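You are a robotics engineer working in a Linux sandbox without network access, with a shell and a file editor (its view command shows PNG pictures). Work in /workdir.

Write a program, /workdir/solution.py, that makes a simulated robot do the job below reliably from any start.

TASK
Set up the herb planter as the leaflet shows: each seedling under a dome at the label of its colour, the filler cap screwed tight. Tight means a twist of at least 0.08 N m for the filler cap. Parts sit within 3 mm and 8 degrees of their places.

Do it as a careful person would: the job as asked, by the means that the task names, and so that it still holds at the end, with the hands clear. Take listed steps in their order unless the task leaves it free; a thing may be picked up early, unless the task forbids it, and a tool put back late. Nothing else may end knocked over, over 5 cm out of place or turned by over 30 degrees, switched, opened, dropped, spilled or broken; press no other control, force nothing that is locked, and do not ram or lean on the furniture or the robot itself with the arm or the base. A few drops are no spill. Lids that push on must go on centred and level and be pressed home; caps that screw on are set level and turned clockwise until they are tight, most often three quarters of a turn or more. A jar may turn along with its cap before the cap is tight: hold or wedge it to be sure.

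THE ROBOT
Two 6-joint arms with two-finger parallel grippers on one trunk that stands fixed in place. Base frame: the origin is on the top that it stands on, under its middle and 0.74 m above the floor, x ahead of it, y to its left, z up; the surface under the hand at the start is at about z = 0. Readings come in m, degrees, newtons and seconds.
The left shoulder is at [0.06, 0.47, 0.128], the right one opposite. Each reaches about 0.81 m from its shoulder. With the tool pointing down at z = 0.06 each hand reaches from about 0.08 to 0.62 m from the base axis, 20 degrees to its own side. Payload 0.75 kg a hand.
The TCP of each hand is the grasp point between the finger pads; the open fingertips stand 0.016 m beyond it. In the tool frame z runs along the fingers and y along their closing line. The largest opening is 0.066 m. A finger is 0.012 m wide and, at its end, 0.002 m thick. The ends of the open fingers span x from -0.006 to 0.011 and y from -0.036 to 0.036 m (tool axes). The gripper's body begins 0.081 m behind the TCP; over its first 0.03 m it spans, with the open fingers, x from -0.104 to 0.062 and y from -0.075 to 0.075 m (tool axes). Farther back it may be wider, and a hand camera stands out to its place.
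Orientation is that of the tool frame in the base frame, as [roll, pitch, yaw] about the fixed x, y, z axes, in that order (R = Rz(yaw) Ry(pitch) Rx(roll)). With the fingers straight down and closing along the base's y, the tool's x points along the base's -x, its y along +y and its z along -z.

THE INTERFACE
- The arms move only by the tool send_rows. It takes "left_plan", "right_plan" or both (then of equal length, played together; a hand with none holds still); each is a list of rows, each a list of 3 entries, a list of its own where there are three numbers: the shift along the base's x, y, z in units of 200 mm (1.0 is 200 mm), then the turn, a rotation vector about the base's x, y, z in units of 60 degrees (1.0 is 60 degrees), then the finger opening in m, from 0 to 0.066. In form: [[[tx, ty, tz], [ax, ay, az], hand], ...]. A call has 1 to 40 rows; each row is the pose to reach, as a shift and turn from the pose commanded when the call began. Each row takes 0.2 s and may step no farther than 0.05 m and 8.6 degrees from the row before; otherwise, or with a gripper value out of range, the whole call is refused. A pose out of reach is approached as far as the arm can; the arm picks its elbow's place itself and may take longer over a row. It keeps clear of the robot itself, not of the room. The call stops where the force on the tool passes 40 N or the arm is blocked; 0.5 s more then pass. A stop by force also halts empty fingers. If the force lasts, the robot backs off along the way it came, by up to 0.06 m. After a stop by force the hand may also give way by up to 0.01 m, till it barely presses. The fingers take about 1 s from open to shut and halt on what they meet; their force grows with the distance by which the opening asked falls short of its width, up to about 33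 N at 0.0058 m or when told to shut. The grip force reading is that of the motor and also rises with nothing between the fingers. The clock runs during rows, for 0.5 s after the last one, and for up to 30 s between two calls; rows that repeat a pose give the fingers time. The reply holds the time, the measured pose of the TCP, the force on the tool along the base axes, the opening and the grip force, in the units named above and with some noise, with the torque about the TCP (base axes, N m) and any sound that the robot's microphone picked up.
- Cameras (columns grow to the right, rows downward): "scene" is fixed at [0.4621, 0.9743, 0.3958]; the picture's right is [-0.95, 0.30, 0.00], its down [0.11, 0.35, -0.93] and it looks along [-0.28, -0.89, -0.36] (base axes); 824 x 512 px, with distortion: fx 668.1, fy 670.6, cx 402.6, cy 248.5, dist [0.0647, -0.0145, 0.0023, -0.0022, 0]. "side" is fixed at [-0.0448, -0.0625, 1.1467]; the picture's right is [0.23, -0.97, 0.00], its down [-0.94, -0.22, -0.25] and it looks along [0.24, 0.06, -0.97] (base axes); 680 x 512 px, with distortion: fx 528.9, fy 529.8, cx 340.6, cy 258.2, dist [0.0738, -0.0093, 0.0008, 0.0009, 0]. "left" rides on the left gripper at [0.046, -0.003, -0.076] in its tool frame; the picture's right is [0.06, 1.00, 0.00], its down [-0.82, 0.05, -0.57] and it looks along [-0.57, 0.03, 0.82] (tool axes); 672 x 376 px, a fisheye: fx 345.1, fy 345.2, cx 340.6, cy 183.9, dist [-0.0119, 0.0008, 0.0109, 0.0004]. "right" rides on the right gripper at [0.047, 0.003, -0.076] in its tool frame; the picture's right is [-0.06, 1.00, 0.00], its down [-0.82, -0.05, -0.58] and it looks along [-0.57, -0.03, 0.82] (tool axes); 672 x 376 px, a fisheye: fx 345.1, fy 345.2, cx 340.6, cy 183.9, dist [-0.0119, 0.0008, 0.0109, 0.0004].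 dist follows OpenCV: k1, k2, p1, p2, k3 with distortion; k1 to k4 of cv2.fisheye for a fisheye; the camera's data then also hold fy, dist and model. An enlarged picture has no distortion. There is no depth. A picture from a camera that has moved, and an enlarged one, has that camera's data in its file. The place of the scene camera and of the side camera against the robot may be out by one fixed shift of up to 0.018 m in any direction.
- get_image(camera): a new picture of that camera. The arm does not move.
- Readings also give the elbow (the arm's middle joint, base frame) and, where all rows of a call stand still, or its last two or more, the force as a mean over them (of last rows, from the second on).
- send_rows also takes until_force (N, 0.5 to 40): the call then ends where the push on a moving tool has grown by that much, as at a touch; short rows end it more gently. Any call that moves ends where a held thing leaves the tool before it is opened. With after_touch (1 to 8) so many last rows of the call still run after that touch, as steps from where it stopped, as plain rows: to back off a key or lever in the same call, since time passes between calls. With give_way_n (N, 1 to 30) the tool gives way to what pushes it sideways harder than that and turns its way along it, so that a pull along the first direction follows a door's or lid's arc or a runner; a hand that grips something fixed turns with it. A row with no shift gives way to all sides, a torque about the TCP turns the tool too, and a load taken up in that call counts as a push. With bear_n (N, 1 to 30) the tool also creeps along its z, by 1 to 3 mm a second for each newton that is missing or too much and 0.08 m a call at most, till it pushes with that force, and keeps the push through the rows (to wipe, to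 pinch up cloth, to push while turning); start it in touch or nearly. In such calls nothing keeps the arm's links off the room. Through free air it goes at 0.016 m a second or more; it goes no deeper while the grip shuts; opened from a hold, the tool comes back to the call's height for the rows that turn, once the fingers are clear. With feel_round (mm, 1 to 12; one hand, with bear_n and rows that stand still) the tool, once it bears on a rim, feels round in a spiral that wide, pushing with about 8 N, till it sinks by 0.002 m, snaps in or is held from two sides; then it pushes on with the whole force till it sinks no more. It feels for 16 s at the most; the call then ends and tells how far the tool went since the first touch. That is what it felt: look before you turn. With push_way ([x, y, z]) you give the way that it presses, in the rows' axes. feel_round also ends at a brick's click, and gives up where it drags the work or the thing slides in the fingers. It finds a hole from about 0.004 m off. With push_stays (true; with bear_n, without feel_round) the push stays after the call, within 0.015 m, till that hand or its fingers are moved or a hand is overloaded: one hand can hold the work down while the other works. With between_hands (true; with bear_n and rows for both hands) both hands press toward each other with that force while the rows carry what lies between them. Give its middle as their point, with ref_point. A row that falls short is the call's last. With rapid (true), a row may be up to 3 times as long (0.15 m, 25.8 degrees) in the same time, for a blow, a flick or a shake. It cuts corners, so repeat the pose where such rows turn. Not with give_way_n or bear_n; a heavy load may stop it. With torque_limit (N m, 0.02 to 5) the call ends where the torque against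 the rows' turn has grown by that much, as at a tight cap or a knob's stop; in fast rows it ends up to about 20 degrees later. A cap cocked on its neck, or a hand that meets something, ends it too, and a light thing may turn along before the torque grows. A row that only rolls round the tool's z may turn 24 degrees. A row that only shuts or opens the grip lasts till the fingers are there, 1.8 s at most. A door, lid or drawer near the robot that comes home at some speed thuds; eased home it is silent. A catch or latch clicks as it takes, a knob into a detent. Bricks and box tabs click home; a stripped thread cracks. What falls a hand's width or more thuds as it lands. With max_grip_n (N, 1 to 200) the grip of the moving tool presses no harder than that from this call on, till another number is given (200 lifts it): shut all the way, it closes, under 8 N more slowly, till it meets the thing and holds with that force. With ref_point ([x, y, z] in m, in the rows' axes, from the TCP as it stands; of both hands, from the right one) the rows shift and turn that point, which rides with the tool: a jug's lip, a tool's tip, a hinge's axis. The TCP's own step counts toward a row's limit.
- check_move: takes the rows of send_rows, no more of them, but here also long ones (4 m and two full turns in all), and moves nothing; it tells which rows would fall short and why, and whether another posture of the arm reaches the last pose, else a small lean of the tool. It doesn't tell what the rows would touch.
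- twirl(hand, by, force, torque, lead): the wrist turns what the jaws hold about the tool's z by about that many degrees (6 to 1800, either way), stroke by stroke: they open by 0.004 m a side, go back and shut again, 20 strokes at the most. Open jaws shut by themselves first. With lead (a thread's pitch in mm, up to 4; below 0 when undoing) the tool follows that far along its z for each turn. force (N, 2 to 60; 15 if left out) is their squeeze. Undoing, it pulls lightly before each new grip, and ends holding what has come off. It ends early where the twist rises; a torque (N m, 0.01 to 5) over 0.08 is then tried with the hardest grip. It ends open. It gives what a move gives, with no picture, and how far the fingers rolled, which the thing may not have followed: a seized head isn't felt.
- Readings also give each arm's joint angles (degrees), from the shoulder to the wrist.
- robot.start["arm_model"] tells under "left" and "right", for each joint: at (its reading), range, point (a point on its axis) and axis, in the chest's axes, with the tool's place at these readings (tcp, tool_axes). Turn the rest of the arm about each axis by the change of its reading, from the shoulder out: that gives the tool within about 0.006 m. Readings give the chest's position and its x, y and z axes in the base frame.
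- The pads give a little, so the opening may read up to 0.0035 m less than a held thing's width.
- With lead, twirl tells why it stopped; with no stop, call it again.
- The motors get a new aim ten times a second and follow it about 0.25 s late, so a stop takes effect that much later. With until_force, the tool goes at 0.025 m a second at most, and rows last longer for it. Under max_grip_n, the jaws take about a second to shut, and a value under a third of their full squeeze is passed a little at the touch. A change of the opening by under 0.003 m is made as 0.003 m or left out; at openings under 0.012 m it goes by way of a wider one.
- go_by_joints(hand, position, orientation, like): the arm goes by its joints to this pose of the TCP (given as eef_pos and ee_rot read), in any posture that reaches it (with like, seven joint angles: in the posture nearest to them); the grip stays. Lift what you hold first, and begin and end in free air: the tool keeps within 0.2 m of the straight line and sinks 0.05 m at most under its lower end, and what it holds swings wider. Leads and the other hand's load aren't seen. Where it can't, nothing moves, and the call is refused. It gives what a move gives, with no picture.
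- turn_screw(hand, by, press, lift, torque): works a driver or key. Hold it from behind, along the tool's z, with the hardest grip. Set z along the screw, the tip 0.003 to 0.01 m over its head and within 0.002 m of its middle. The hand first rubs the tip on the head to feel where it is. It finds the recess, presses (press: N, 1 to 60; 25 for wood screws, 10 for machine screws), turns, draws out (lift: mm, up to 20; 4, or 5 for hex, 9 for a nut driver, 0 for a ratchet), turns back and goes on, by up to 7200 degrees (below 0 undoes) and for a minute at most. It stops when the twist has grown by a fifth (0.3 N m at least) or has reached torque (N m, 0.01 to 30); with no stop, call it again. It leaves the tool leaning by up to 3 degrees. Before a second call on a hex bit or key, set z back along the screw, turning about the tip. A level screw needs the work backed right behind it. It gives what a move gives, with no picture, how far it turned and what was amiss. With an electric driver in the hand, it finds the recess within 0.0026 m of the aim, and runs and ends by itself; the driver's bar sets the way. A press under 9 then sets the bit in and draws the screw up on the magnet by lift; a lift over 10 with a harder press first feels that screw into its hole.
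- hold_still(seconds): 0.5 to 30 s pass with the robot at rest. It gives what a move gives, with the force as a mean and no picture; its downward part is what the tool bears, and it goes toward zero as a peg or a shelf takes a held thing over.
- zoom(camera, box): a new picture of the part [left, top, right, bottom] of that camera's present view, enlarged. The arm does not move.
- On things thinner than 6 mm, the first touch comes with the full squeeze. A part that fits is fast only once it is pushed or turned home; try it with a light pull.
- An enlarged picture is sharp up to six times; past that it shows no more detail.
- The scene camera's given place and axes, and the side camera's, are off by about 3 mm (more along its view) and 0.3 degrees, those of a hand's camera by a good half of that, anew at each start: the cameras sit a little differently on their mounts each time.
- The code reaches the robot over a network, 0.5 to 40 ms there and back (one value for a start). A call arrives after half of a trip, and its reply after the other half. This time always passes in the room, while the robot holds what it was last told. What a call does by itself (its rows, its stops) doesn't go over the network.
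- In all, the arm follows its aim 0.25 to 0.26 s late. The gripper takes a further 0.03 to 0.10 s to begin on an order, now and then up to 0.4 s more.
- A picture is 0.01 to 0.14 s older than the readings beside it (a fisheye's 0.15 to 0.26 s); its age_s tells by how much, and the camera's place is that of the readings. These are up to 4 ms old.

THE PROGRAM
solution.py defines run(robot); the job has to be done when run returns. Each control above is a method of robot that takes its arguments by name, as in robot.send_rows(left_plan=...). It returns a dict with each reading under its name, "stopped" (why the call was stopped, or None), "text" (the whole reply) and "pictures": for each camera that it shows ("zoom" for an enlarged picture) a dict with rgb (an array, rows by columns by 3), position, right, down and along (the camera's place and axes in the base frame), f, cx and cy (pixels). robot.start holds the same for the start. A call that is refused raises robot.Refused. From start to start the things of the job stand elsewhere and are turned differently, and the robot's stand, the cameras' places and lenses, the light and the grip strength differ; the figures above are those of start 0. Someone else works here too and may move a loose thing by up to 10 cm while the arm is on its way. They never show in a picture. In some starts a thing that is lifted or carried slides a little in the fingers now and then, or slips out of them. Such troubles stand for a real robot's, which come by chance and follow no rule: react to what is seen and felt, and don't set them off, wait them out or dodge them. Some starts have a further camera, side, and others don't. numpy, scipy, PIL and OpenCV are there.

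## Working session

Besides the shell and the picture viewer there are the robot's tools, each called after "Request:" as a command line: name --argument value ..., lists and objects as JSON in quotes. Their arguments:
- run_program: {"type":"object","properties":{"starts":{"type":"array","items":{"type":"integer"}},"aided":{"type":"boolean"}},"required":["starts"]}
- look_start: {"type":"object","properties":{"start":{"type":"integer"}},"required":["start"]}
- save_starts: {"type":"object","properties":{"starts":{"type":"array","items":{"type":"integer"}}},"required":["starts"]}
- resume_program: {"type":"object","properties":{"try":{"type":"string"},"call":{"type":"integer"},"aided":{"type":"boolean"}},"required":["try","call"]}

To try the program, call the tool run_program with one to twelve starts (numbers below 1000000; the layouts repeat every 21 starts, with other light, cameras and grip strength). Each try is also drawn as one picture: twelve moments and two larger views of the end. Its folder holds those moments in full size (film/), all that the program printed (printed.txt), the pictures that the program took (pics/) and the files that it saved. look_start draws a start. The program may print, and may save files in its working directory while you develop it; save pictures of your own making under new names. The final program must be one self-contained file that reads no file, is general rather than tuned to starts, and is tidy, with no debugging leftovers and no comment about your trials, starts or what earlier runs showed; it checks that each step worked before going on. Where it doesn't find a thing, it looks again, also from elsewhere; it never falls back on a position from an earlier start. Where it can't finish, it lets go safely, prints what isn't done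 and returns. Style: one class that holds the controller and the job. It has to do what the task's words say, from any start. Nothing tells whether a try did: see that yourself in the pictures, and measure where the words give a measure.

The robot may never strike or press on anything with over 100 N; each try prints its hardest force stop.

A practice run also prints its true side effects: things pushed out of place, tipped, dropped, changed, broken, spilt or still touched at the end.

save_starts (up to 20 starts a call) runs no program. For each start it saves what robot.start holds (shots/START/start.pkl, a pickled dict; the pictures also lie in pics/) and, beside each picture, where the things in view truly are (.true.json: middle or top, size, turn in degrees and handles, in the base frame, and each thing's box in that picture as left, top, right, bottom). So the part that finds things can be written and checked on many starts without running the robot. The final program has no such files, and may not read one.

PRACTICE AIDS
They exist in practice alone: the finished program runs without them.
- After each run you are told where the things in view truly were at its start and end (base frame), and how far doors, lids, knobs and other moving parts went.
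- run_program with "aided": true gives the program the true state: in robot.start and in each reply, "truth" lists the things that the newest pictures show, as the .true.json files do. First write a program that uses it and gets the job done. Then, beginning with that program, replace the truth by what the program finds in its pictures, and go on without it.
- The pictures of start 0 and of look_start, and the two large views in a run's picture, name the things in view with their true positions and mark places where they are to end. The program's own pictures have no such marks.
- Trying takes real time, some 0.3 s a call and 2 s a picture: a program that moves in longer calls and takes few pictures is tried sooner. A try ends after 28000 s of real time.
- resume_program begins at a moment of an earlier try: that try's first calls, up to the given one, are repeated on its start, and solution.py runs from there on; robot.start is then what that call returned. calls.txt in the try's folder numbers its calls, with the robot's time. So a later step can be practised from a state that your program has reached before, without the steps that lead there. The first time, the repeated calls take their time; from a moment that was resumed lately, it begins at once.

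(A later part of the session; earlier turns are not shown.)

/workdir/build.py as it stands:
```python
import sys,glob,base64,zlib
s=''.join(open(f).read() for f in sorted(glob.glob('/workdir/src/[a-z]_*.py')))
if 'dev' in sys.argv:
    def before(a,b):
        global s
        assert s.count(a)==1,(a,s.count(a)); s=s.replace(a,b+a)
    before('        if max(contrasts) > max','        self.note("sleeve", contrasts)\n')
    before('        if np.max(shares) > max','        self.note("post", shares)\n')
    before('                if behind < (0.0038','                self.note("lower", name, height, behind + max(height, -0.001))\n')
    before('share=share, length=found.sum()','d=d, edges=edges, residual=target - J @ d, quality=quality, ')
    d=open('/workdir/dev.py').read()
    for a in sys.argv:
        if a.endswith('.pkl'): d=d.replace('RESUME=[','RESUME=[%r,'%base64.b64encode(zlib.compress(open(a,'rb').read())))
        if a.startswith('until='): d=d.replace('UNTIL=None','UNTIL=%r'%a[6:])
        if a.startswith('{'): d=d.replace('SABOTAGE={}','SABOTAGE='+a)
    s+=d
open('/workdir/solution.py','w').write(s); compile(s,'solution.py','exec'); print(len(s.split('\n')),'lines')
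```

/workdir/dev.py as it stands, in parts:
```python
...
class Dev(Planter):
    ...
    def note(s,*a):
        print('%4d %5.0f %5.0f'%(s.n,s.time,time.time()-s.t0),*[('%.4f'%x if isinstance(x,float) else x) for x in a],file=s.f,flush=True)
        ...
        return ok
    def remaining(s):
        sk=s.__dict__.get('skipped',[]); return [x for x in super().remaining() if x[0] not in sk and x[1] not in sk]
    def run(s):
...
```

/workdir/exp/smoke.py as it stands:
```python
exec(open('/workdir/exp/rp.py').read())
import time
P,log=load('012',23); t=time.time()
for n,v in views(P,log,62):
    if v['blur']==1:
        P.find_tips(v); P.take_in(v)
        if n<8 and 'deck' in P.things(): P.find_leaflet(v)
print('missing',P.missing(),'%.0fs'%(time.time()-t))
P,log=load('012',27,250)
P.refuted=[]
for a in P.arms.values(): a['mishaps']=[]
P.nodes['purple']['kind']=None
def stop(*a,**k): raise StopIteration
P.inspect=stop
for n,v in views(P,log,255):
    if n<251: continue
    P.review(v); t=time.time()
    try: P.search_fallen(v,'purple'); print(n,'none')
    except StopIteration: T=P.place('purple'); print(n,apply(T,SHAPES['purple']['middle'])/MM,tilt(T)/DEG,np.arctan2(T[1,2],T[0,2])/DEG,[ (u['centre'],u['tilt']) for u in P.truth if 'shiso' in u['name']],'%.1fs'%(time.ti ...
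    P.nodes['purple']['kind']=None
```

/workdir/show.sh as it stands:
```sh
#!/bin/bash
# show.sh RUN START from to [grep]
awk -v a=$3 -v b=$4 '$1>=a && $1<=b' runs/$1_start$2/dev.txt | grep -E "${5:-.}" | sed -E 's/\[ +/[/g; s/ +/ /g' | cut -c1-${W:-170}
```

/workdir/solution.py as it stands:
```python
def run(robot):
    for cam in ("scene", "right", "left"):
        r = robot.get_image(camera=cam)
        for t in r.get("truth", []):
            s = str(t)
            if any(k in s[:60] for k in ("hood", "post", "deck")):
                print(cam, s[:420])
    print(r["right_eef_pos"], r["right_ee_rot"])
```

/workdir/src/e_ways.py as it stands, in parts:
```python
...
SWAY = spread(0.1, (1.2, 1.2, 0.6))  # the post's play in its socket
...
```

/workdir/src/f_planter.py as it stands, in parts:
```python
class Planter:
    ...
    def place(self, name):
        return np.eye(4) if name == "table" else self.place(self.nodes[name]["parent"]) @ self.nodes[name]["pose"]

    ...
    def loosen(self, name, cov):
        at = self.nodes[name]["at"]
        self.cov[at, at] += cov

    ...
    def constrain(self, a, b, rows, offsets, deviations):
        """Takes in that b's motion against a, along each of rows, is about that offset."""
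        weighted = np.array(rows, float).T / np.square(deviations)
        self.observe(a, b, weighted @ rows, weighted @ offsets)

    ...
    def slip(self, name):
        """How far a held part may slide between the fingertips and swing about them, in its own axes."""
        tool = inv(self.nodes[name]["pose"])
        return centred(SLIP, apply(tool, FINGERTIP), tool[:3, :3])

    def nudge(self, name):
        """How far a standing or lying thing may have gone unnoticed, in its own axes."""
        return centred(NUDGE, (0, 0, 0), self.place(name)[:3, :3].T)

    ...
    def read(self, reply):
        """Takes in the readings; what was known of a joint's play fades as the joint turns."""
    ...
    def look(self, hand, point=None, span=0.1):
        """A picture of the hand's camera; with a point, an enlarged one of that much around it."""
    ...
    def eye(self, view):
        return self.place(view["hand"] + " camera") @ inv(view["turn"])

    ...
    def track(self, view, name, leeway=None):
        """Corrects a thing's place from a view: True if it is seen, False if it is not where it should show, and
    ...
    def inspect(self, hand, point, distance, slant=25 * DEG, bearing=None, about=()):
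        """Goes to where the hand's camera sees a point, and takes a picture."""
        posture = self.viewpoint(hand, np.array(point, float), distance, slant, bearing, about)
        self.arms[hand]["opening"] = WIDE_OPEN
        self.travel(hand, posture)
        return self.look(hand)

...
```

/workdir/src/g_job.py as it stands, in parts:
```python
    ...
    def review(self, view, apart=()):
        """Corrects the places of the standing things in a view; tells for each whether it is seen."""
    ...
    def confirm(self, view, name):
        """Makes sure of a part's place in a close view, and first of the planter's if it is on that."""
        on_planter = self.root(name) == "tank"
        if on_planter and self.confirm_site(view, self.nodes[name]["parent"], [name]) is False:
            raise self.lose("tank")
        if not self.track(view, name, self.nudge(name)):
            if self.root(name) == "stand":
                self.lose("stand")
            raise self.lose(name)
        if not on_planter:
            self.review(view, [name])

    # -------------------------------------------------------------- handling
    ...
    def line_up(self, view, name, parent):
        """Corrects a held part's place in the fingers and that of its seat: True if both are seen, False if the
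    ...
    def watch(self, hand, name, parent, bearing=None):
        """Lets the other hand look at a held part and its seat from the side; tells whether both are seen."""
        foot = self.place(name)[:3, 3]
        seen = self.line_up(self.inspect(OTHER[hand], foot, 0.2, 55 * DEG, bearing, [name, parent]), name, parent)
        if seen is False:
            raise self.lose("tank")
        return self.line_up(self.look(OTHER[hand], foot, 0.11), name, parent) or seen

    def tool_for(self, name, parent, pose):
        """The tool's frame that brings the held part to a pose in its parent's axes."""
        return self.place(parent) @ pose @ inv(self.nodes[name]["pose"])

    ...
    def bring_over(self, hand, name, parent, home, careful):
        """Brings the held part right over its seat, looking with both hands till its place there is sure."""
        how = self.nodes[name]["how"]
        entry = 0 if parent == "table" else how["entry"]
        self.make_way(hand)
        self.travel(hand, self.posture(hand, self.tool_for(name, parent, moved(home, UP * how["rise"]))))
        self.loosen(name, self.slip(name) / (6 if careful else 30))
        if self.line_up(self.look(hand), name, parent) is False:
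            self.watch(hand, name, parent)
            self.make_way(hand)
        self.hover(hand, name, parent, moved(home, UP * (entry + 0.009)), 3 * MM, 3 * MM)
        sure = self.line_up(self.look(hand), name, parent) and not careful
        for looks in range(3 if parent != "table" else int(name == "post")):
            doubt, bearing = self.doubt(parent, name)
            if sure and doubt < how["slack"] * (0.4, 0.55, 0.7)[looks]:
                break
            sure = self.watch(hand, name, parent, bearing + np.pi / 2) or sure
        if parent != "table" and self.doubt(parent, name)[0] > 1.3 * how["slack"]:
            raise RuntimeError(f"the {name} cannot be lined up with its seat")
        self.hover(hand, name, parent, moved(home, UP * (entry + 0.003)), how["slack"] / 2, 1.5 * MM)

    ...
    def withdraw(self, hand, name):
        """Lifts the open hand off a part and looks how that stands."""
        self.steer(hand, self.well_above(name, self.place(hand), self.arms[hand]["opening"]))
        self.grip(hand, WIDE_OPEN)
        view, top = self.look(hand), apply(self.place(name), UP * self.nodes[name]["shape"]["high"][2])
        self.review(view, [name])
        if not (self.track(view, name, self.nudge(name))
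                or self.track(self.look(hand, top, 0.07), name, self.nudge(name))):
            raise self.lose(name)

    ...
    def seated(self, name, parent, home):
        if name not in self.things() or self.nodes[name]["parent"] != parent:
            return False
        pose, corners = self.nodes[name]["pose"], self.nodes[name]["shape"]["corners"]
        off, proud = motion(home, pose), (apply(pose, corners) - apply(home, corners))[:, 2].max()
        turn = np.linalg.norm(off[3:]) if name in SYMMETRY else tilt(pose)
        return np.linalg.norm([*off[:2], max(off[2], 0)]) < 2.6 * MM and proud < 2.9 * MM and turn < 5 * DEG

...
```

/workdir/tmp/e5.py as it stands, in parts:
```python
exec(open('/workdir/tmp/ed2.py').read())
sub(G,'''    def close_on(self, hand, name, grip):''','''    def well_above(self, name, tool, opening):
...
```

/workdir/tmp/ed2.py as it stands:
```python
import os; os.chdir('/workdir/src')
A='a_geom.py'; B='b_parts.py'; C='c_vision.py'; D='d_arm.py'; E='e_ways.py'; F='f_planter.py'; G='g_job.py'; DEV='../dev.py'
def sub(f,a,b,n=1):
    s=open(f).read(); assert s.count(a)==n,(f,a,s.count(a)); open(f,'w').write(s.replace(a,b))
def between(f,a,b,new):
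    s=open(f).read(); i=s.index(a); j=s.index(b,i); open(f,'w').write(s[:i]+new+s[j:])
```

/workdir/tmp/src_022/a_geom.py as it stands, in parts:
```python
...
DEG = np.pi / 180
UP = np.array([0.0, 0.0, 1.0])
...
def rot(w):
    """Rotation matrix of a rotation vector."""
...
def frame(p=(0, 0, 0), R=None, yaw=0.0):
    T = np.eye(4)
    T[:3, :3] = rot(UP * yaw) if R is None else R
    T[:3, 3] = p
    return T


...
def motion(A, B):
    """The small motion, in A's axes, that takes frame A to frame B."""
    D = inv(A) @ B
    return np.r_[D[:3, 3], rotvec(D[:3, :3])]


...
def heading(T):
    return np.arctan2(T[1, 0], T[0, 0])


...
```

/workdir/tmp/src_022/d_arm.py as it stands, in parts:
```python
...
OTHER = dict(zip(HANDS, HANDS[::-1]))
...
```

```bash
cd /workdir && cp -r src tmp/src_030 && cat > tmp/e1.py <<'EOF'
exec(open('/workdir/tmp/ed2.py').read())
sub(G,'''        self.loosen(name, self.slip(name) / (6 if careful else 30))
''','''        self.loosen(name, self.slip(name) / (6 if careful else 30))
        if parent == "post":
            self.set_upright(parent)
''')
sub(G,'''        sure = self.line_up(self.look(hand), name, parent) and not careful
''','''        sure = self.line_up(self.look(hand), name, parent) and not careful and name != "post"
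''')
sub(G,'''        """Brings the held part right over its seat, looking with both hands till its place there is sure."""''',
'''        """Brings the held part right over its seat, looking with both hands till its place there is sure. The post
        shows little more than its end to the hand that holds it, so the other one always looks."""''')
sub(G,'''    def tool_for(self, name, parent, pose):''','''    def set_upright(self, name):
        """Takes in that a part that bears no load stands upright in its seat, however it may have leaned before."""
        node = self.nodes[name]
        self.loosen(name, SWAY)
        lean = motion(node["pose"], frame(node["pose"][:3, 3], yaw=heading(node["pose"])))
        self.constrain(node["parent"], name, np.eye(6)[3:5], lean[3:5], [0.15 * DEG] * 2)

    def tool_for(self, name, parent, pose):''')
sub(G,'''        """Lifts the open hand off a part and looks how that stands."""''',
'''        """Lifts the open hand off a part and looks how that stands; the post under the hood is judged by that."""''')
sub(G,'''        self.review(view, [name])
        if not (self.track(view, name, self.nudge(name))''','''        self.review(view, [name, "post"])
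        if not (self.track(view, name, self.nudge(name))''')
EOF
python3 tmp/e1.py && sed -n 1,60p src/a_geom.py
```

```text
"""Sets up the herb planter, guided by the two hand cameras."""
import cv2
import numpy as np
from scipy.spatial import ConvexHull
from scipy.spatial.transform import Rotation

MM = 1e-3
DEG = np.pi / 180
UP = np.array([0.0, 0.0, 1.0])


# ------------------------------------------------------------------ geometry

def unit(v):
    v = np.asarray(v, float)
    return v / (np.linalg.norm(v, axis=-1, keepdims=True) + 1e-12)


def skew(w):
    return np.array([[0, -w[2], w[1]], [w[2], 0, -w[0]], [-w[1], w[0], 0]], float)


def rot(w):
    """Rotation matrix of a rotation vector."""
    angle = np.sqrt(w[0] ** 2 + w[1] ** 2 + w[2] ** 2)
    if angle < 1e-12:
        return np.eye(3)
    k = skew(w) / angle
    return np.eye(3) + np.sin(angle) * k + (1 - np.cos(angle)) * k @ k


def rotvec(R):
    return Rotation.from_matrix(R).as_rotvec()


def frame(p=(0, 0, 0), R=None, yaw=0.0):
    T = np.eye(4)
    T[:3, :3] = rot(UP * yaw) if R is None else R
    T[:3, 3] = p
    return T


def inv(T):
    return frame(-T[:3, :3].T @ T[:3, 3], T[:3, :3].T)


def apply(T, points):
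    return np.asarray(points, float) @ T[:3, :3].T + T[:3, 3]


def step(d):
    """Frame of a small motion (shift, rotation vector)."""
    return frame(d[:3], rot(d[3:]))


def motion(A, B):
    """The small motion, in A's axes, that takes frame A to frame B."""
    D = inv(A) @ B
    return np.r_[D[:3, 3], rotvec(D[:3, :3])]
```

```bash
cd /workdir && python3 build.py dev runs/030_start114/state_0423.pkl && python3 - <<'EOF'
s=open('/workdir/solution.py').read()
s=s.replace("    def remaining(s):\n        sk=","""    def seated(s,name,parent,home):
        ok=super().seated(name,parent,home)
        if ok and name=='hood' and s.__dict__.setdefault('refused',0)<4:
            s.refused+=1; s.note('REFUSED hood')
            if s.refused==2: s.nodes['post']['pose']=s.nodes['post']['pose']@frame(R=rot([0,4*DEG,0])); s.nodes['hood']['pose']=frame(R=rot([0,-4*DEG,0]))@s.nodes['hood']['pose']
            return False
        return ok
    def remaining(s):
        sk=""")
open('/workdir/solution.py','w').write(s)
EOF
python3 exp/smoke.py | tail -2
```

```text
2305 lines
253 [419.78 573.61  19.54] 81.46900660687561 100.54068623588762 [([0.417, 0.578, 0.019], 82)] 2.3s
255 [420.85 573.6   19.96] 82.76583945857709 99.83739055235034 [([0.417, 0.578, 0.019], 82)] 3.4s
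```

Request:
resume_program --try "030_start114" --call 423 --aided true

```text
start 114: the program ran to its end; ended at 1394 s after 124 calls; force stops 0; side effects: none; picture: runs/032_start114/film.png
truly, at the start (base frame, m): planter tank middle [0.241, -0.072, 0.035], turned -101.0 degrees; level float middle [0.362, -0.439, 0.045], turned 142.0 degrees; planter deck middle [0.422, -0.158, 0.021], turned -91.0 degrees; planting cup middle [0.192, 0.223, 0.024], turned -145.0 degrees; basil seedling middle [0.475, 0.084, 0.04], turned -54.0 degrees; seedling dome middle [0.108, -0.305, 0.035], turned -176.0 degrees; planting cup middle [0.271, 0.401, 0.024], turned 74.0 degrees; shiso seedling middle [0.34, 0.3, 0.044], turned -62.0 degrees; seedling dome middle [0.292, -0.345, 0.035], turned -149.0 degrees; planting cup middle [0.081, 0.32, 0.024], turned -164.0 degrees; chive seedling middle [0.33, 0.225, 0.044], turned -27.0 degrees; seedling dome middle [0.245, -0.491, 0.035], turned -10.0 degrees; lamp post middle [0.459, -0.473, 0.084], turned -70.0 degrees; lamp hood middle [0.469, 0.283, 0.015], turned 90.0 degrees; filler cap middle [0.413, -0.367, 0.008], turned -116.0 degrees; seedling holder middle [0.33, 0.225, 0.012], turned -97.0 degrees
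truly, at the end (base frame, m): planter tank middle [0.241, -0.072, 0.035], turned -101.0 degrees; level float middle [0.255, -0.202, 0.053], turned 176.0 degrees; planter deck middle [0.241, -0.072, 0.085], turned -101.0 degrees; planting cup middle [0.229, -0.07, 0.066], turned 54.0 degrees; basil seedling middle [0.244, 0.015, 0.086], turned -7.0 degrees; seedling dome middle [0.212, -0.153, 0.116], turned 173.0 degrees; planting cup middle [0.245, 0.014, 0.066], turned 16.0 degrees; shiso seedling middle [0.23, -0.071, 0.086], turned 84.0 degrees; seedling dome middle [0.246, 0.015, 0.116], turned 95.0 degrees; planting cup middle [0.213, -0.153, 0.066], turned 49.0 degrees; chive seedling middle [0.213, -0.155, 0.086], turned 141.0 degrees; seedling dome middle [0.229, -0.069, 0.116], turned 54.0 degrees; lamp post middle [0.282, -0.081, 0.159], turned -101.0 degrees; lamp hood middle [0.251, -0.076, 0.228], turned -101.0 degrees; filler cap middle [0.306, 0.044, 0.086], turned -38.0 degrees; post holder middle [0.46, -0.473, 0.014], turned -70.0 degrees
The planter is set up.
calls 547 real 306
```

```bash
cd /workdir && W=140 ./show.sh 032 114 455 560 'post|OVER|WIGGLE|TROUBLE|REFUSED|PLAN|DONE|hood .*chi +[0-9]{2}'
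```

```text
 460 1185 89 post True sh 0.74 len 11 shown 0.53 chi 0.6 d [0.56 -0.35 -0.02] [-0.09 0.08 -0.17] err [-3.33 -2.04 -0.02] tilt 0.1/0 yaw 0.2
 462 1187 93 post True sh 0.83 len 15 shown 0.54 chi 0.4 d [0.02 -0.20 -0.04] [-0.01 -0.11 -0.03] err [-3.44 -2.00 -0.02] tilt 0.1/0 yaw 0.2
 462 1187 93 doubt post hood 0.68
 465 1200 104 post True sh 0.57 len 8 shown 0.15 chi 7.9 d [2.66 -0.94 0.15] [0.04 0.22 -0.27] err [-3.89 -2.98 -0.01] tilt 0.1/0 yaw 0.0
 466 1200 106 post True sh 0.63 len 12 shown 0.09 chi 0.9 d [0.25 -0.21 0.01] [0.07 0.13 0.14] err [-4.09 -3.47 -0.01] tilt 0.1/0 yaw 0.0
 466 1200 107 hood True sh 0.95 len 83 shown 0.20 chi 10.4 d [-1.36 -1.01 0.76] [-0.08 -0.21 -0.51] err [-3.45 -0.58 -0.64] tilt 0.7/1 yaw -
 466 1200 107 doubt post hood 0.57
 466 1200 107 doubt post hood 0.57
 468 1204 109 OVER hood post [-0.42 0.35 28.48 0.04 -0.04 0.09] err [-3.73 -1.50 0.46] tilt 0.0/0 yaw 0.0 | err [-4.38 -3.83 -0.03] tilt 0.1
 476 1215 123 REFUSED hood
 476 1215 123 REFUSED hood
 476 1215 123 PLAN hood right lean 0 w 26 z 20 cost 0.3 None
 480 1230 133 post True sh 0.58 len 16 shown 0.63 chi 0.1 d [0.01 0.07 0.01] [-0.03 -0.09 -0.11] err [-4.62 -7.33 -0.21] tilt 4.3/2 yaw -0.6
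 483 1234 137 post False sh 0.51 len 19 shown 0.70 chi 6.5 d [0.25 0.07 -0.05] [0.42 0.30 0.01] err [-4.69 -6.93 -0.23] tilt 4.3/2 yaw -0.3
 490 1249 156 post True sh 0.92 len 18 shown 0.58 chi 4.7 d [1.12 -0.71 -0.02] [-0.52 0.39 -0.41] err [-3.46 -3.42 -0.02] tilt 0.1/0 yaw -0.
 490 1249 156 doubt post hood 0.68
 493 1262 166 post False sh 0.53 len 7 shown 0.15 chi 2.2 d [1.24 -0.41 0.05] [0.05 0.19 -0.13] err [-3.46 -3.42 -0.02] tilt 0.1/0 yaw -0.4
 493 1262 166 post False sh 0.54 len 7 shown 0.15 chi 0.4 d [1.46 -0.47 -0.07] [0.02 0.08 -0.16] err [-3.46 -3.42 -0.02] tilt 0.1/0 yaw -0.4
 494 1262 169 post True sh 0.56 len 10 shown 0.09 chi 0.2 d [2.23 2.44 -0.05] [-0.05 -0.09 -0.47] err [-2.16 -5.47 -0.02] tilt 0.1/0 yaw -0.
 494 1262 169 doubt post hood 4.00
 497 1274 180 post True sh 0.97 len 40 shown 0.42 chi 2.3 d [-1.48 -1.63 -1.13] [0.05 -0.08 0.32] err [-2.92 -4.99 -0.16] tilt 0.1/0 yaw -0.
 498 1274 183 post True sh 0.94 len 87 shown 0.40 chi 3.8 d [-0.88 0.59 0.18] [0.26 -0.24 -0.17] err [-3.05 -4.31 -0.38] tilt 0.1/0 yaw -1.0
 498 1274 183 doubt post hood 0.63
 498 1274 183 doubt post hood 0.63
 500 1278 186 OVER hood post [0.14 -0.04 28.66 -0.04 -0.03 0.23] err [-3.00 -1.37 0.35] tilt 0.1/1 yaw -0.8 | err [-3.16 -4.22 -0.36] tilt 0
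 504 1284 196 WIGGLE hood 0.9000
 505 1290 205 WIGGLE hood 1.8000
 510 1300 221 REFUSED hood
 510 1300 221 REFUSED hood
 510 1300 221 PLAN hood right lean 0 w 26 z 20 cost 0.5 None
 523 1328 249 post True sh 0.81 len 15 shown 0.56 chi 1.3 d [0.77 -0.31 -0.01] [-0.11 0.20 -0.23] err [-3.64 -3.23 -0.28] tilt 0.0/0 yaw -0.
 523 1328 249 doubt post hood 0.67
 526 1341 261 post True sh 0.58 len 8 shown 0.15 chi 1.9 d [1.11 -0.32 0.04] [0.05 0.21 -0.15] err [-3.87 -3.74 -0.28] tilt 0.0/0 yaw -0.7
 527 1341 263 post True sh 0.60 len 12 shown 0.10 chi 0.1 d [-0.07 -0.13 -0.00] [0.05 0.05 0.15] err [-3.93 -3.85 -0.29] tilt 0.0/0 yaw -0.7
 527 1341 264 doubt post hood 0.59
 527 1341 264 doubt post hood 0.59
 531 1348 269 OVER hood post [0.04 0.49 31.08 0.03 0.22 0.07] err [-3.54 -1.32 -0.23] tilt 0.3/1 yaw -0.7 | err [-4.13 -4.00 -0.30] tilt 0.1
 539 1358 284 DONE hood [-0.28 0.10 0.27] [1.58 0.71 0.06] {'name': 'lamp hood', 'centre': [0.251, -0.076, 0.228], 'size': [0.23, 0.085, 0.0
 542 1370 292 post True sh 0.89 len 13 shown 0.21 chi 2.2 d [-0.68 0.17 -0.02] [-0.04 -0.20 0.06] err [-3.89 -1.89 0.16] tilt 1.1/2 yaw -0.7
 546 1388 303 post True sh 0.98 len 24 shown 0.46 chi 0.3 d [-0.02 0.14 0.01] [-0.07 -0.01 0.17] err [-3.72 -2.09 0.30] tilt 1.1/2 yaw -0.6
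 547 1394 306 = hood post [0.03 -0.08 134.50] yaw 0.1 err [-3.47 -0.92 -0.72] tilt 3.0/3 yaw -0.5
 547 1394 306 = post deck [1.17 43.84 15.48] yaw -0.1 err [-3.72 -2.09 0.30] tilt 1.1/2 yaw -0.6
```

```bash
cd /workdir && cat > tmp/e2.py <<'EOF'
exec(open('/workdir/tmp/ed2.py').read())
sub(G,'''        foot = self.place(name)[:3, 3]
        seen = self.line_up(self.inspect(OTHER[hand], foot, 0.2, 55 * DEG, bearing, [name, parent]), name, parent)
''','''        foot, about = self.place(name)[:3, 3], [name, parent]
        if parent == "post":  # the hood's blade must not hide it
            foot, about = foot - UP * 0.025, [parent]
        seen = self.line_up(self.inspect(OTHER[hand], foot, 0.2, 55 * DEG, bearing, about), name, parent)
''')
EOF
python3 tmp/e2.py && cd /workdir && cat > tmp/refuse.py <<'EOF'
s=open('/workdir/solution.py').read()
s=s.replace("    def remaining(s):\n        sk=","""    def seated(s,name,parent,home):
        ok=super().seated(name,parent,home)
        if ok and name=='hood' and s.__dict__.setdefault('refused',0)<4:
            s.refused+=1; s.note('REFUSED hood')
            if s.refused==2: s.nodes['post']['pose']=s.nodes['post']['pose']@frame(R=rot([0,4*DEG,0])); s.nodes['hood']['pose']=frame(R=rot([0,-4*DEG,0]))@s.nodes['hood']['pose']
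            return False
        return ok
    def remaining(s):
        sk=""")
open('/workdir/solution.py','w').write(s)
EOF
python3 build.py dev runs/030_start114/state_0423.pkl && python3 tmp/refuse.py
```

```text
2307 lines
```

Request:
resume_program --try "030_start114" --call 423 --aided true

```text
start 114: the program ran to its end; ended at 1393 s after 132 calls; force stops 0; side effects: none; picture: runs/033_start114/film.png
truly, at the start (base frame, m): planter tank middle [0.241, -0.072, 0.035], turned -101.0 degrees; level float middle [0.362, -0.439, 0.045], turned 142.0 degrees; planter deck middle [0.422, -0.158, 0.021], turned -91.0 degrees; planting cup middle [0.192, 0.223, 0.024], turned -145.0 degrees; basil seedling middle [0.475, 0.084, 0.04], turned -54.0 degrees; seedling dome middle [0.108, -0.305, 0.035], turned -176.0 degrees; planting cup middle [0.271, 0.401, 0.024], turned 74.0 degrees; shiso seedling middle [0.34, 0.3, 0.044], turned -62.0 degrees; seedling dome middle [0.292, -0.345, 0.035], turned -149.0 degrees; planting cup middle [0.081, 0.32, 0.024], turned -164.0 degrees; chive seedling middle [0.33, 0.225, 0.044], turned -27.0 degrees; seedling dome middle [0.245, -0.491, 0.035], turned -10.0 degrees; lamp post middle [0.459, -0.473, 0.084], turned -70.0 degrees; lamp hood middle [0.469, 0.283, 0.015], turned 90.0 degrees; filler cap middle [0.413, -0.367, 0.008], turned -116.0 degrees; seedling holder middle [0.33, 0.225, 0.012], turned -97.0 degrees
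truly, at the end (base frame, m): planter tank middle [0.241, -0.072, 0.035], turned -101.0 degrees; level float middle [0.255, -0.202, 0.053], turned 176.0 degrees; planter deck middle [0.241, -0.072, 0.085], turned -101.0 degrees; planting cup middle [0.229, -0.07, 0.066], turned 54.0 degrees; basil seedling middle [0.244, 0.015, 0.086], turned -7.0 degrees; seedling dome middle [0.212, -0.153, 0.116], turned 173.0 degrees; planting cup middle [0.246, 0.014, 0.066], turned 16.0 degrees; shiso seedling middle [0.23, -0.071, 0.086], turned 84.0 degrees; seedling dome middle [0.246, 0.015, 0.116], turned 95.0 degrees; planting cup middle [0.213, -0.153, 0.066], turned 49.0 degrees; chive seedling middle [0.213, -0.155, 0.086], turned 141.0 degrees; seedling dome middle [0.229, -0.069, 0.116], turned 54.0 degrees; lamp post middle [0.282, -0.081, 0.159], turned -101.0 degrees; lamp hood middle [0.251, -0.075, 0.228], turned -101.0 degrees; filler cap middle [0.306, 0.044, 0.086], turned -38.0 degrees; post holder middle [0.46, -0.473, 0.014], turned -70.0 degrees
the left arm was stopped: stopped in row 7 (left hand): the held thing left the tool; the commanded pose is now the measured one
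The planter is set up.
calls 555 real 309
```

```bash
cd /workdir; W=140 ./show.sh 033 114 455 590 'post|OVER|WIGGLE|TROUBLE|REFUSED|PLAN|DONE|hood .*chi +[0-9]{2}|look left'
```

```text
 456 1166 82 look left tcp [139.60 59.08 41.31]
 458 1169 85 OVER hood table [-0.41 -0.13 3.28 0.04 -0.01 -0.04] err [-1.74 -0.26 0.26] tilt 0.0/0 yaw -0.0 | 
 463 1176 91 look left tcp [140.19 59.06 68.00]
 463 1176 92 PLAN hood right lean 0 w 34 z 20 cost 0.6 None
 478 1220 127 doubt post hood 0.79
 480 1229 136 look left tcp [281.69 40.38 333.23]
 480 1229 136 post True sh 0.99 len 51 shown 0.56 chi 1.2 d [0.30 0.27 0.53] [0.27 0.11 -0.47] err [-3.72 -2.20 -0.03] tilt 0.0/0 yaw 0.1
 481 1229 138 look left zoom tcp [281.84 40.42 333.06]
 481 1229 139 post True sh 0.97 len 105 shown 0.48 chi 1.3 d [-0.15 0.43 0.16] [0.04 0.08 -0.16] err [-3.27 -2.37 0.03] tilt 0.0/0 yaw -0.0
 481 1229 139 doubt post hood 0.56
 481 1229 139 doubt post hood 0.56
 482 1232 141 OVER hood post [-0.52 0.27 29.23 -0.00 0.24 0.06] err [-3.03 -0.94 0.25] tilt 0.3/0 yaw 0.0 | err [-3.48 -2.46 0.04] tilt 0.0/
 490 1243 157 REFUSED hood
 490 1243 157 REFUSED hood
 490 1243 158 PLAN hood right lean 0 w 26 z 20 cost 0.3 None
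 493 1260 168 post True sh 0.67 len 21 shown 0.69 chi 0.9 d [0.05 0.52 -0.04] [-0.06 -0.05 0.05] err [-4.39 -7.04 -0.12] tilt 4.1/2 yaw -0.6
 496 1264 172 post True sh 0.60 len 23 shown 0.73 chi 1.0 d [0.41 0.24 0.07] [0.02 0.01 -0.03] err [-4.36 -7.31 -0.14] tilt 4.1/2 yaw -0.5
 503 1279 191 post True sh 0.77 len 14 shown 0.56 chi 1.0 d [0.77 -0.72 -0.10] [-0.17 0.04 -0.19] err [-3.87 -1.66 -0.01] tilt 0.0/0 yaw -0.
 503 1279 191 doubt post hood 0.77
 505 1286 199 look left tcp [281.28 97.63 376.46]
 505 1286 199 post True sh 0.92 len 45 shown 0.69 chi 0.3 d [0.21 -0.14 0.19] [-0.06 0.07 -0.33] err [-4.23 -1.84 0.02] tilt 0.0/0 yaw -0.8
 506 1286 201 look left zoom tcp [282.14 97.82 376.14]
 506 1286 202 post True sh 0.97 len 120 shown 0.52 chi 14.2 d [-0.40 1.44 0.05] [0.05 -0.20 -0.02] err [-2.50 -0.91 -0.03] tilt 0.0/0 yaw -0
 506 1286 202 hood True sh 0.86 len 118 shown 0.32 chi 51.8 d [0.04 1.81 -0.87] [-0.11 -0.55 0.05] err [-1.81 -2.14 -0.36] tilt 0.3/1 yaw -0
 506 1286 202 doubt post hood 0.84
 508 1292 207 look left tcp [359.55 49.27 286.84]
 508 1292 208 post True sh 0.95 len 56 shown 0.54 chi 1.0 d [-0.54 -0.19 0.28] [-0.03 -0.11 0.45] err [-2.83 -0.51 0.03] tilt 0.0/0 yaw -0.4
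 509 1292 210 look left zoom tcp [359.82 49.16 286.97]
 509 1292 210 post True sh 1.00 len 114 shown 0.55 chi 3.3 d [-0.01 0.65 0.15] [0.12 0.20 0.22] err [-2.28 -0.90 0.07] tilt 0.1/0 yaw -0.2
 509 1292 210 doubt post hood 0.80
 509 1292 210 doubt post hood 0.80
 512 1298 215 OVER hood post [0.04 0.47 27.40 -0.11 -0.28 0.04] err [-2.81 -2.14 -0.50] tilt 0.3/1 yaw -0.2 | err [-2.28 -0.90 0.07] tilt 0.
 520 1309 232 REFUSED hood
 520 1309 232 REFUSED hood
 520 1309 232 PLAN hood right lean 0 w 26 z 20 cost 0.5 None
 535 1339 262 post True sh 0.78 len 14 shown 0.54 chi 0.2 d [-0.00 0.24 0.01] [0.13 -0.09 0.08] err [-3.48 -1.33 0.11] tilt 0.1/0 yaw -0.5
 535 1339 262 doubt post hood 0.66
 537 1347 269 look left tcp [283.73 100.02 373.64]
 537 1347 270 post True sh 0.92 len 45 shown 0.69 chi 0.4 d [0.13 0.24 0.27] [-0.03 0.09 -0.37] err [-3.47 -1.29 0.13] tilt 0.1/0 yaw -0.6
 538 1347 271 look left zoom tcp [283.85 100.02 373.82]
 538 1347 272 post True sh 0.99 len 113 shown 0.49 chi 3.2 d [-0.10 0.73 0.09] [0.03 0.04 0.01] err [-2.74 -1.43 0.16] tilt 0.1/0 yaw -0.5
 538 1347 272 hood True sh 0.86 len 119 shown 0.32 chi 14.7 d [0.93 0.86 0.07] [-0.07 -0.58 0.03] err [-3.27 -0.54 0.39] tilt 0.1/0 yaw -0.3
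 538 1347 272 doubt post hood 0.55
 538 1347 272 doubt post hood 0.55
 540 1351 275 OVER hood post [0.22 0.69 28.85 -0.07 -0.10 0.28] err [-3.28 -0.82 1.02] tilt 0.2/0 yaw -0.3 | err [-3.01 -1.35 0.14] tilt 0.0
 548 1361 289 DONE hood [0.27 0.15 0.20] [1.35 0.48 -0.02] {'name': 'lamp hood', 'centre': [0.251, -0.075, 0.228], 'size': [0.23, 0.085, 0.0
 551 1373 296 look left tcp [282.87 85.74 315.62]
 551 1373 297 post True sh 0.84 len 22 shown 0.41 chi 0.0 d [-0.02 0.09 0.00] [0.01 0.01 0.04] err [-3.26 -0.84 0.41] tilt 1.5/2 yaw -0.6
 554 1386 305 post True sh 0.83 len 20 shown 0.46 chi 0.4 d [-0.06 0.32 0.02] [0.15 0.01 0.23] err [-3.34 -1.01 0.50] tilt 1.5/2 yaw -0.5
 555 1393 309 = hood post [0.38 0.19 134.53] yaw -0.1 err [-3.35 -1.24 -0.64] tilt 3.2/3 yaw -0.6
 555 1393 309 = post deck [-0.07 44.20 15.70] yaw -0.0 err [-3.34 -1.01 0.50] tilt 1.5/2 yaw -0.5
```

```bash
cd /workdir && W=170 ./show.sh 033 114 430 456 'hood|TROUBLE|REPLY|DROP|grip|travel'
```

```text
 431 1100 19 grip left 0.0000 width 25.1
 433 1105 24 REPLY stopped in row 7 (left hand): the held thing left the tool; the commanded pose is now the measured one ['stopped in row 7 (left hand): the held thing l
 433 1105 24 TROUBLE the left arm was stopped: stopped in row 7 (left hand): the held thing left the tool; the commanded pose is now the measured one
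 434 1108 25 grip left 0.0000 width 0.0
 434 1108 25 DROPPED hood [465.25 303.81 106.28]
 434 1108 25 DROPPED to table
 435 1109 26 grip left 0.0200 width 20.1
 436 1115 29 travel left miss [0.00 -0.07 0.12 0.10 -0.07 0.09] q [-28.72 1.25 82.46 5.04 91.95 -30.67]
 437 1115 30 FALLEN? hood
 437 1115 35 hood True sh 0.99 len 136 shown 0.80 chi 0.0 d [-0.01 -0.01 -0.05] [-0.10 -0.04 -0.00] err [-1.04 -3.42 -0.70] tilt 0.4/0 yaw -0.7
 438 1124 39 travel left miss [-0.09 0.29 -0.30 -0.10 -0.06 -0.25] q [-40.39 11.88 72.92 7.81 96.17 -101.77]
 440 1124 42 hood True sh 0.91 len 136 shown 0.90 chi 1.6 d [0.31 -0.68 0.68] [-0.34 -0.11 0.05] err [-0.24 -3.23 0.06] tilt 0.2/0 yaw -0.7
 441 1131 44 travel left miss [-0.01 -0.30 -0.23 0.08 0.32 0.15] q [-24.88 -7.78 97.70 2.16 85.47 2.94]
 443 1131 47 hood True sh 0.98 len 153 shown 0.91 chi 0.4 d [-0.22 0.04 0.33] [-0.28 0.04 0.03] err [-0.28 -3.52 0.40] tilt 0.1/0 yaw -0.7
 443 1131 47 FOUND fallen hood [407.27 290.36 0.07] err [-0.30 -3.51 0.09] tilt 0.1/0 yaw -0.7
 443 1131 52 PLAN hood left lean 0 w 34 z 20 cost 2.4 ([0.14, 0.06], 0)
 444 1139 55 travel left miss [0.13 0.01 0.23 -0.10 0.02 0.10] q [-28.08 13.37 103.91 2.87 62.51 -26.42]
 445 1139 57 hood True sh 0.97 len 172 shown 0.53 chi 1.5 d [0.25 0.75 -0.05] [0.15 -0.01 -0.05] err [-0.34 -3.45 0.12] tilt 0.1/0 yaw -0.7
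 446 1141 58 grip left 0.0540 width 53.8
 448 1143 60 hood True sh 0.96 len 158 shown 0.45 chi 3.7 d [0.45 0.09 0.03] [0.21 0.09 -0.07] err [-0.34 -3.32 0.09] tilt 0.1/0 yaw -0.7
 450 1147 63 grip left 0.0000 width 33.3
 453 1164 77 travel left miss [0.10 -0.17 0.35 -0.32 -0.17 0.18] q [-80.28 17.42 96.81 3.51 65.96 82.39]
 454 1164 79 hood True sh 0.93 len 112 shown 0.32 chi 2.6 d [-0.52 -0.98 0.66] [0.25 -0.28 -0.09] err [-1.96 -1.20 -0.47] tilt 0.5/1 yaw -0.1
 456 1166 82 hood True sh 0.92 len 110 shown 0.32 chi 1.1 d [-0.07 -0.06 0.02] [0.25 -0.00 0.06] err [-2.01 -0.78 -0.13] tilt 0.3/0 yaw 0.1
```

```bash
cd /workdir && python3 build.py dev && python3 exp/smoke.py | tail -1 && python3 exp/dry.py 3 | tail -3
```

```text
2307 lines
255 [420.85 573.6   19.96] 82.76583945857709 99.83739055235034 [([0.417, 0.578, 0.019], 82)] 4.9s
The planter is set up.
calls 436 real 31
```

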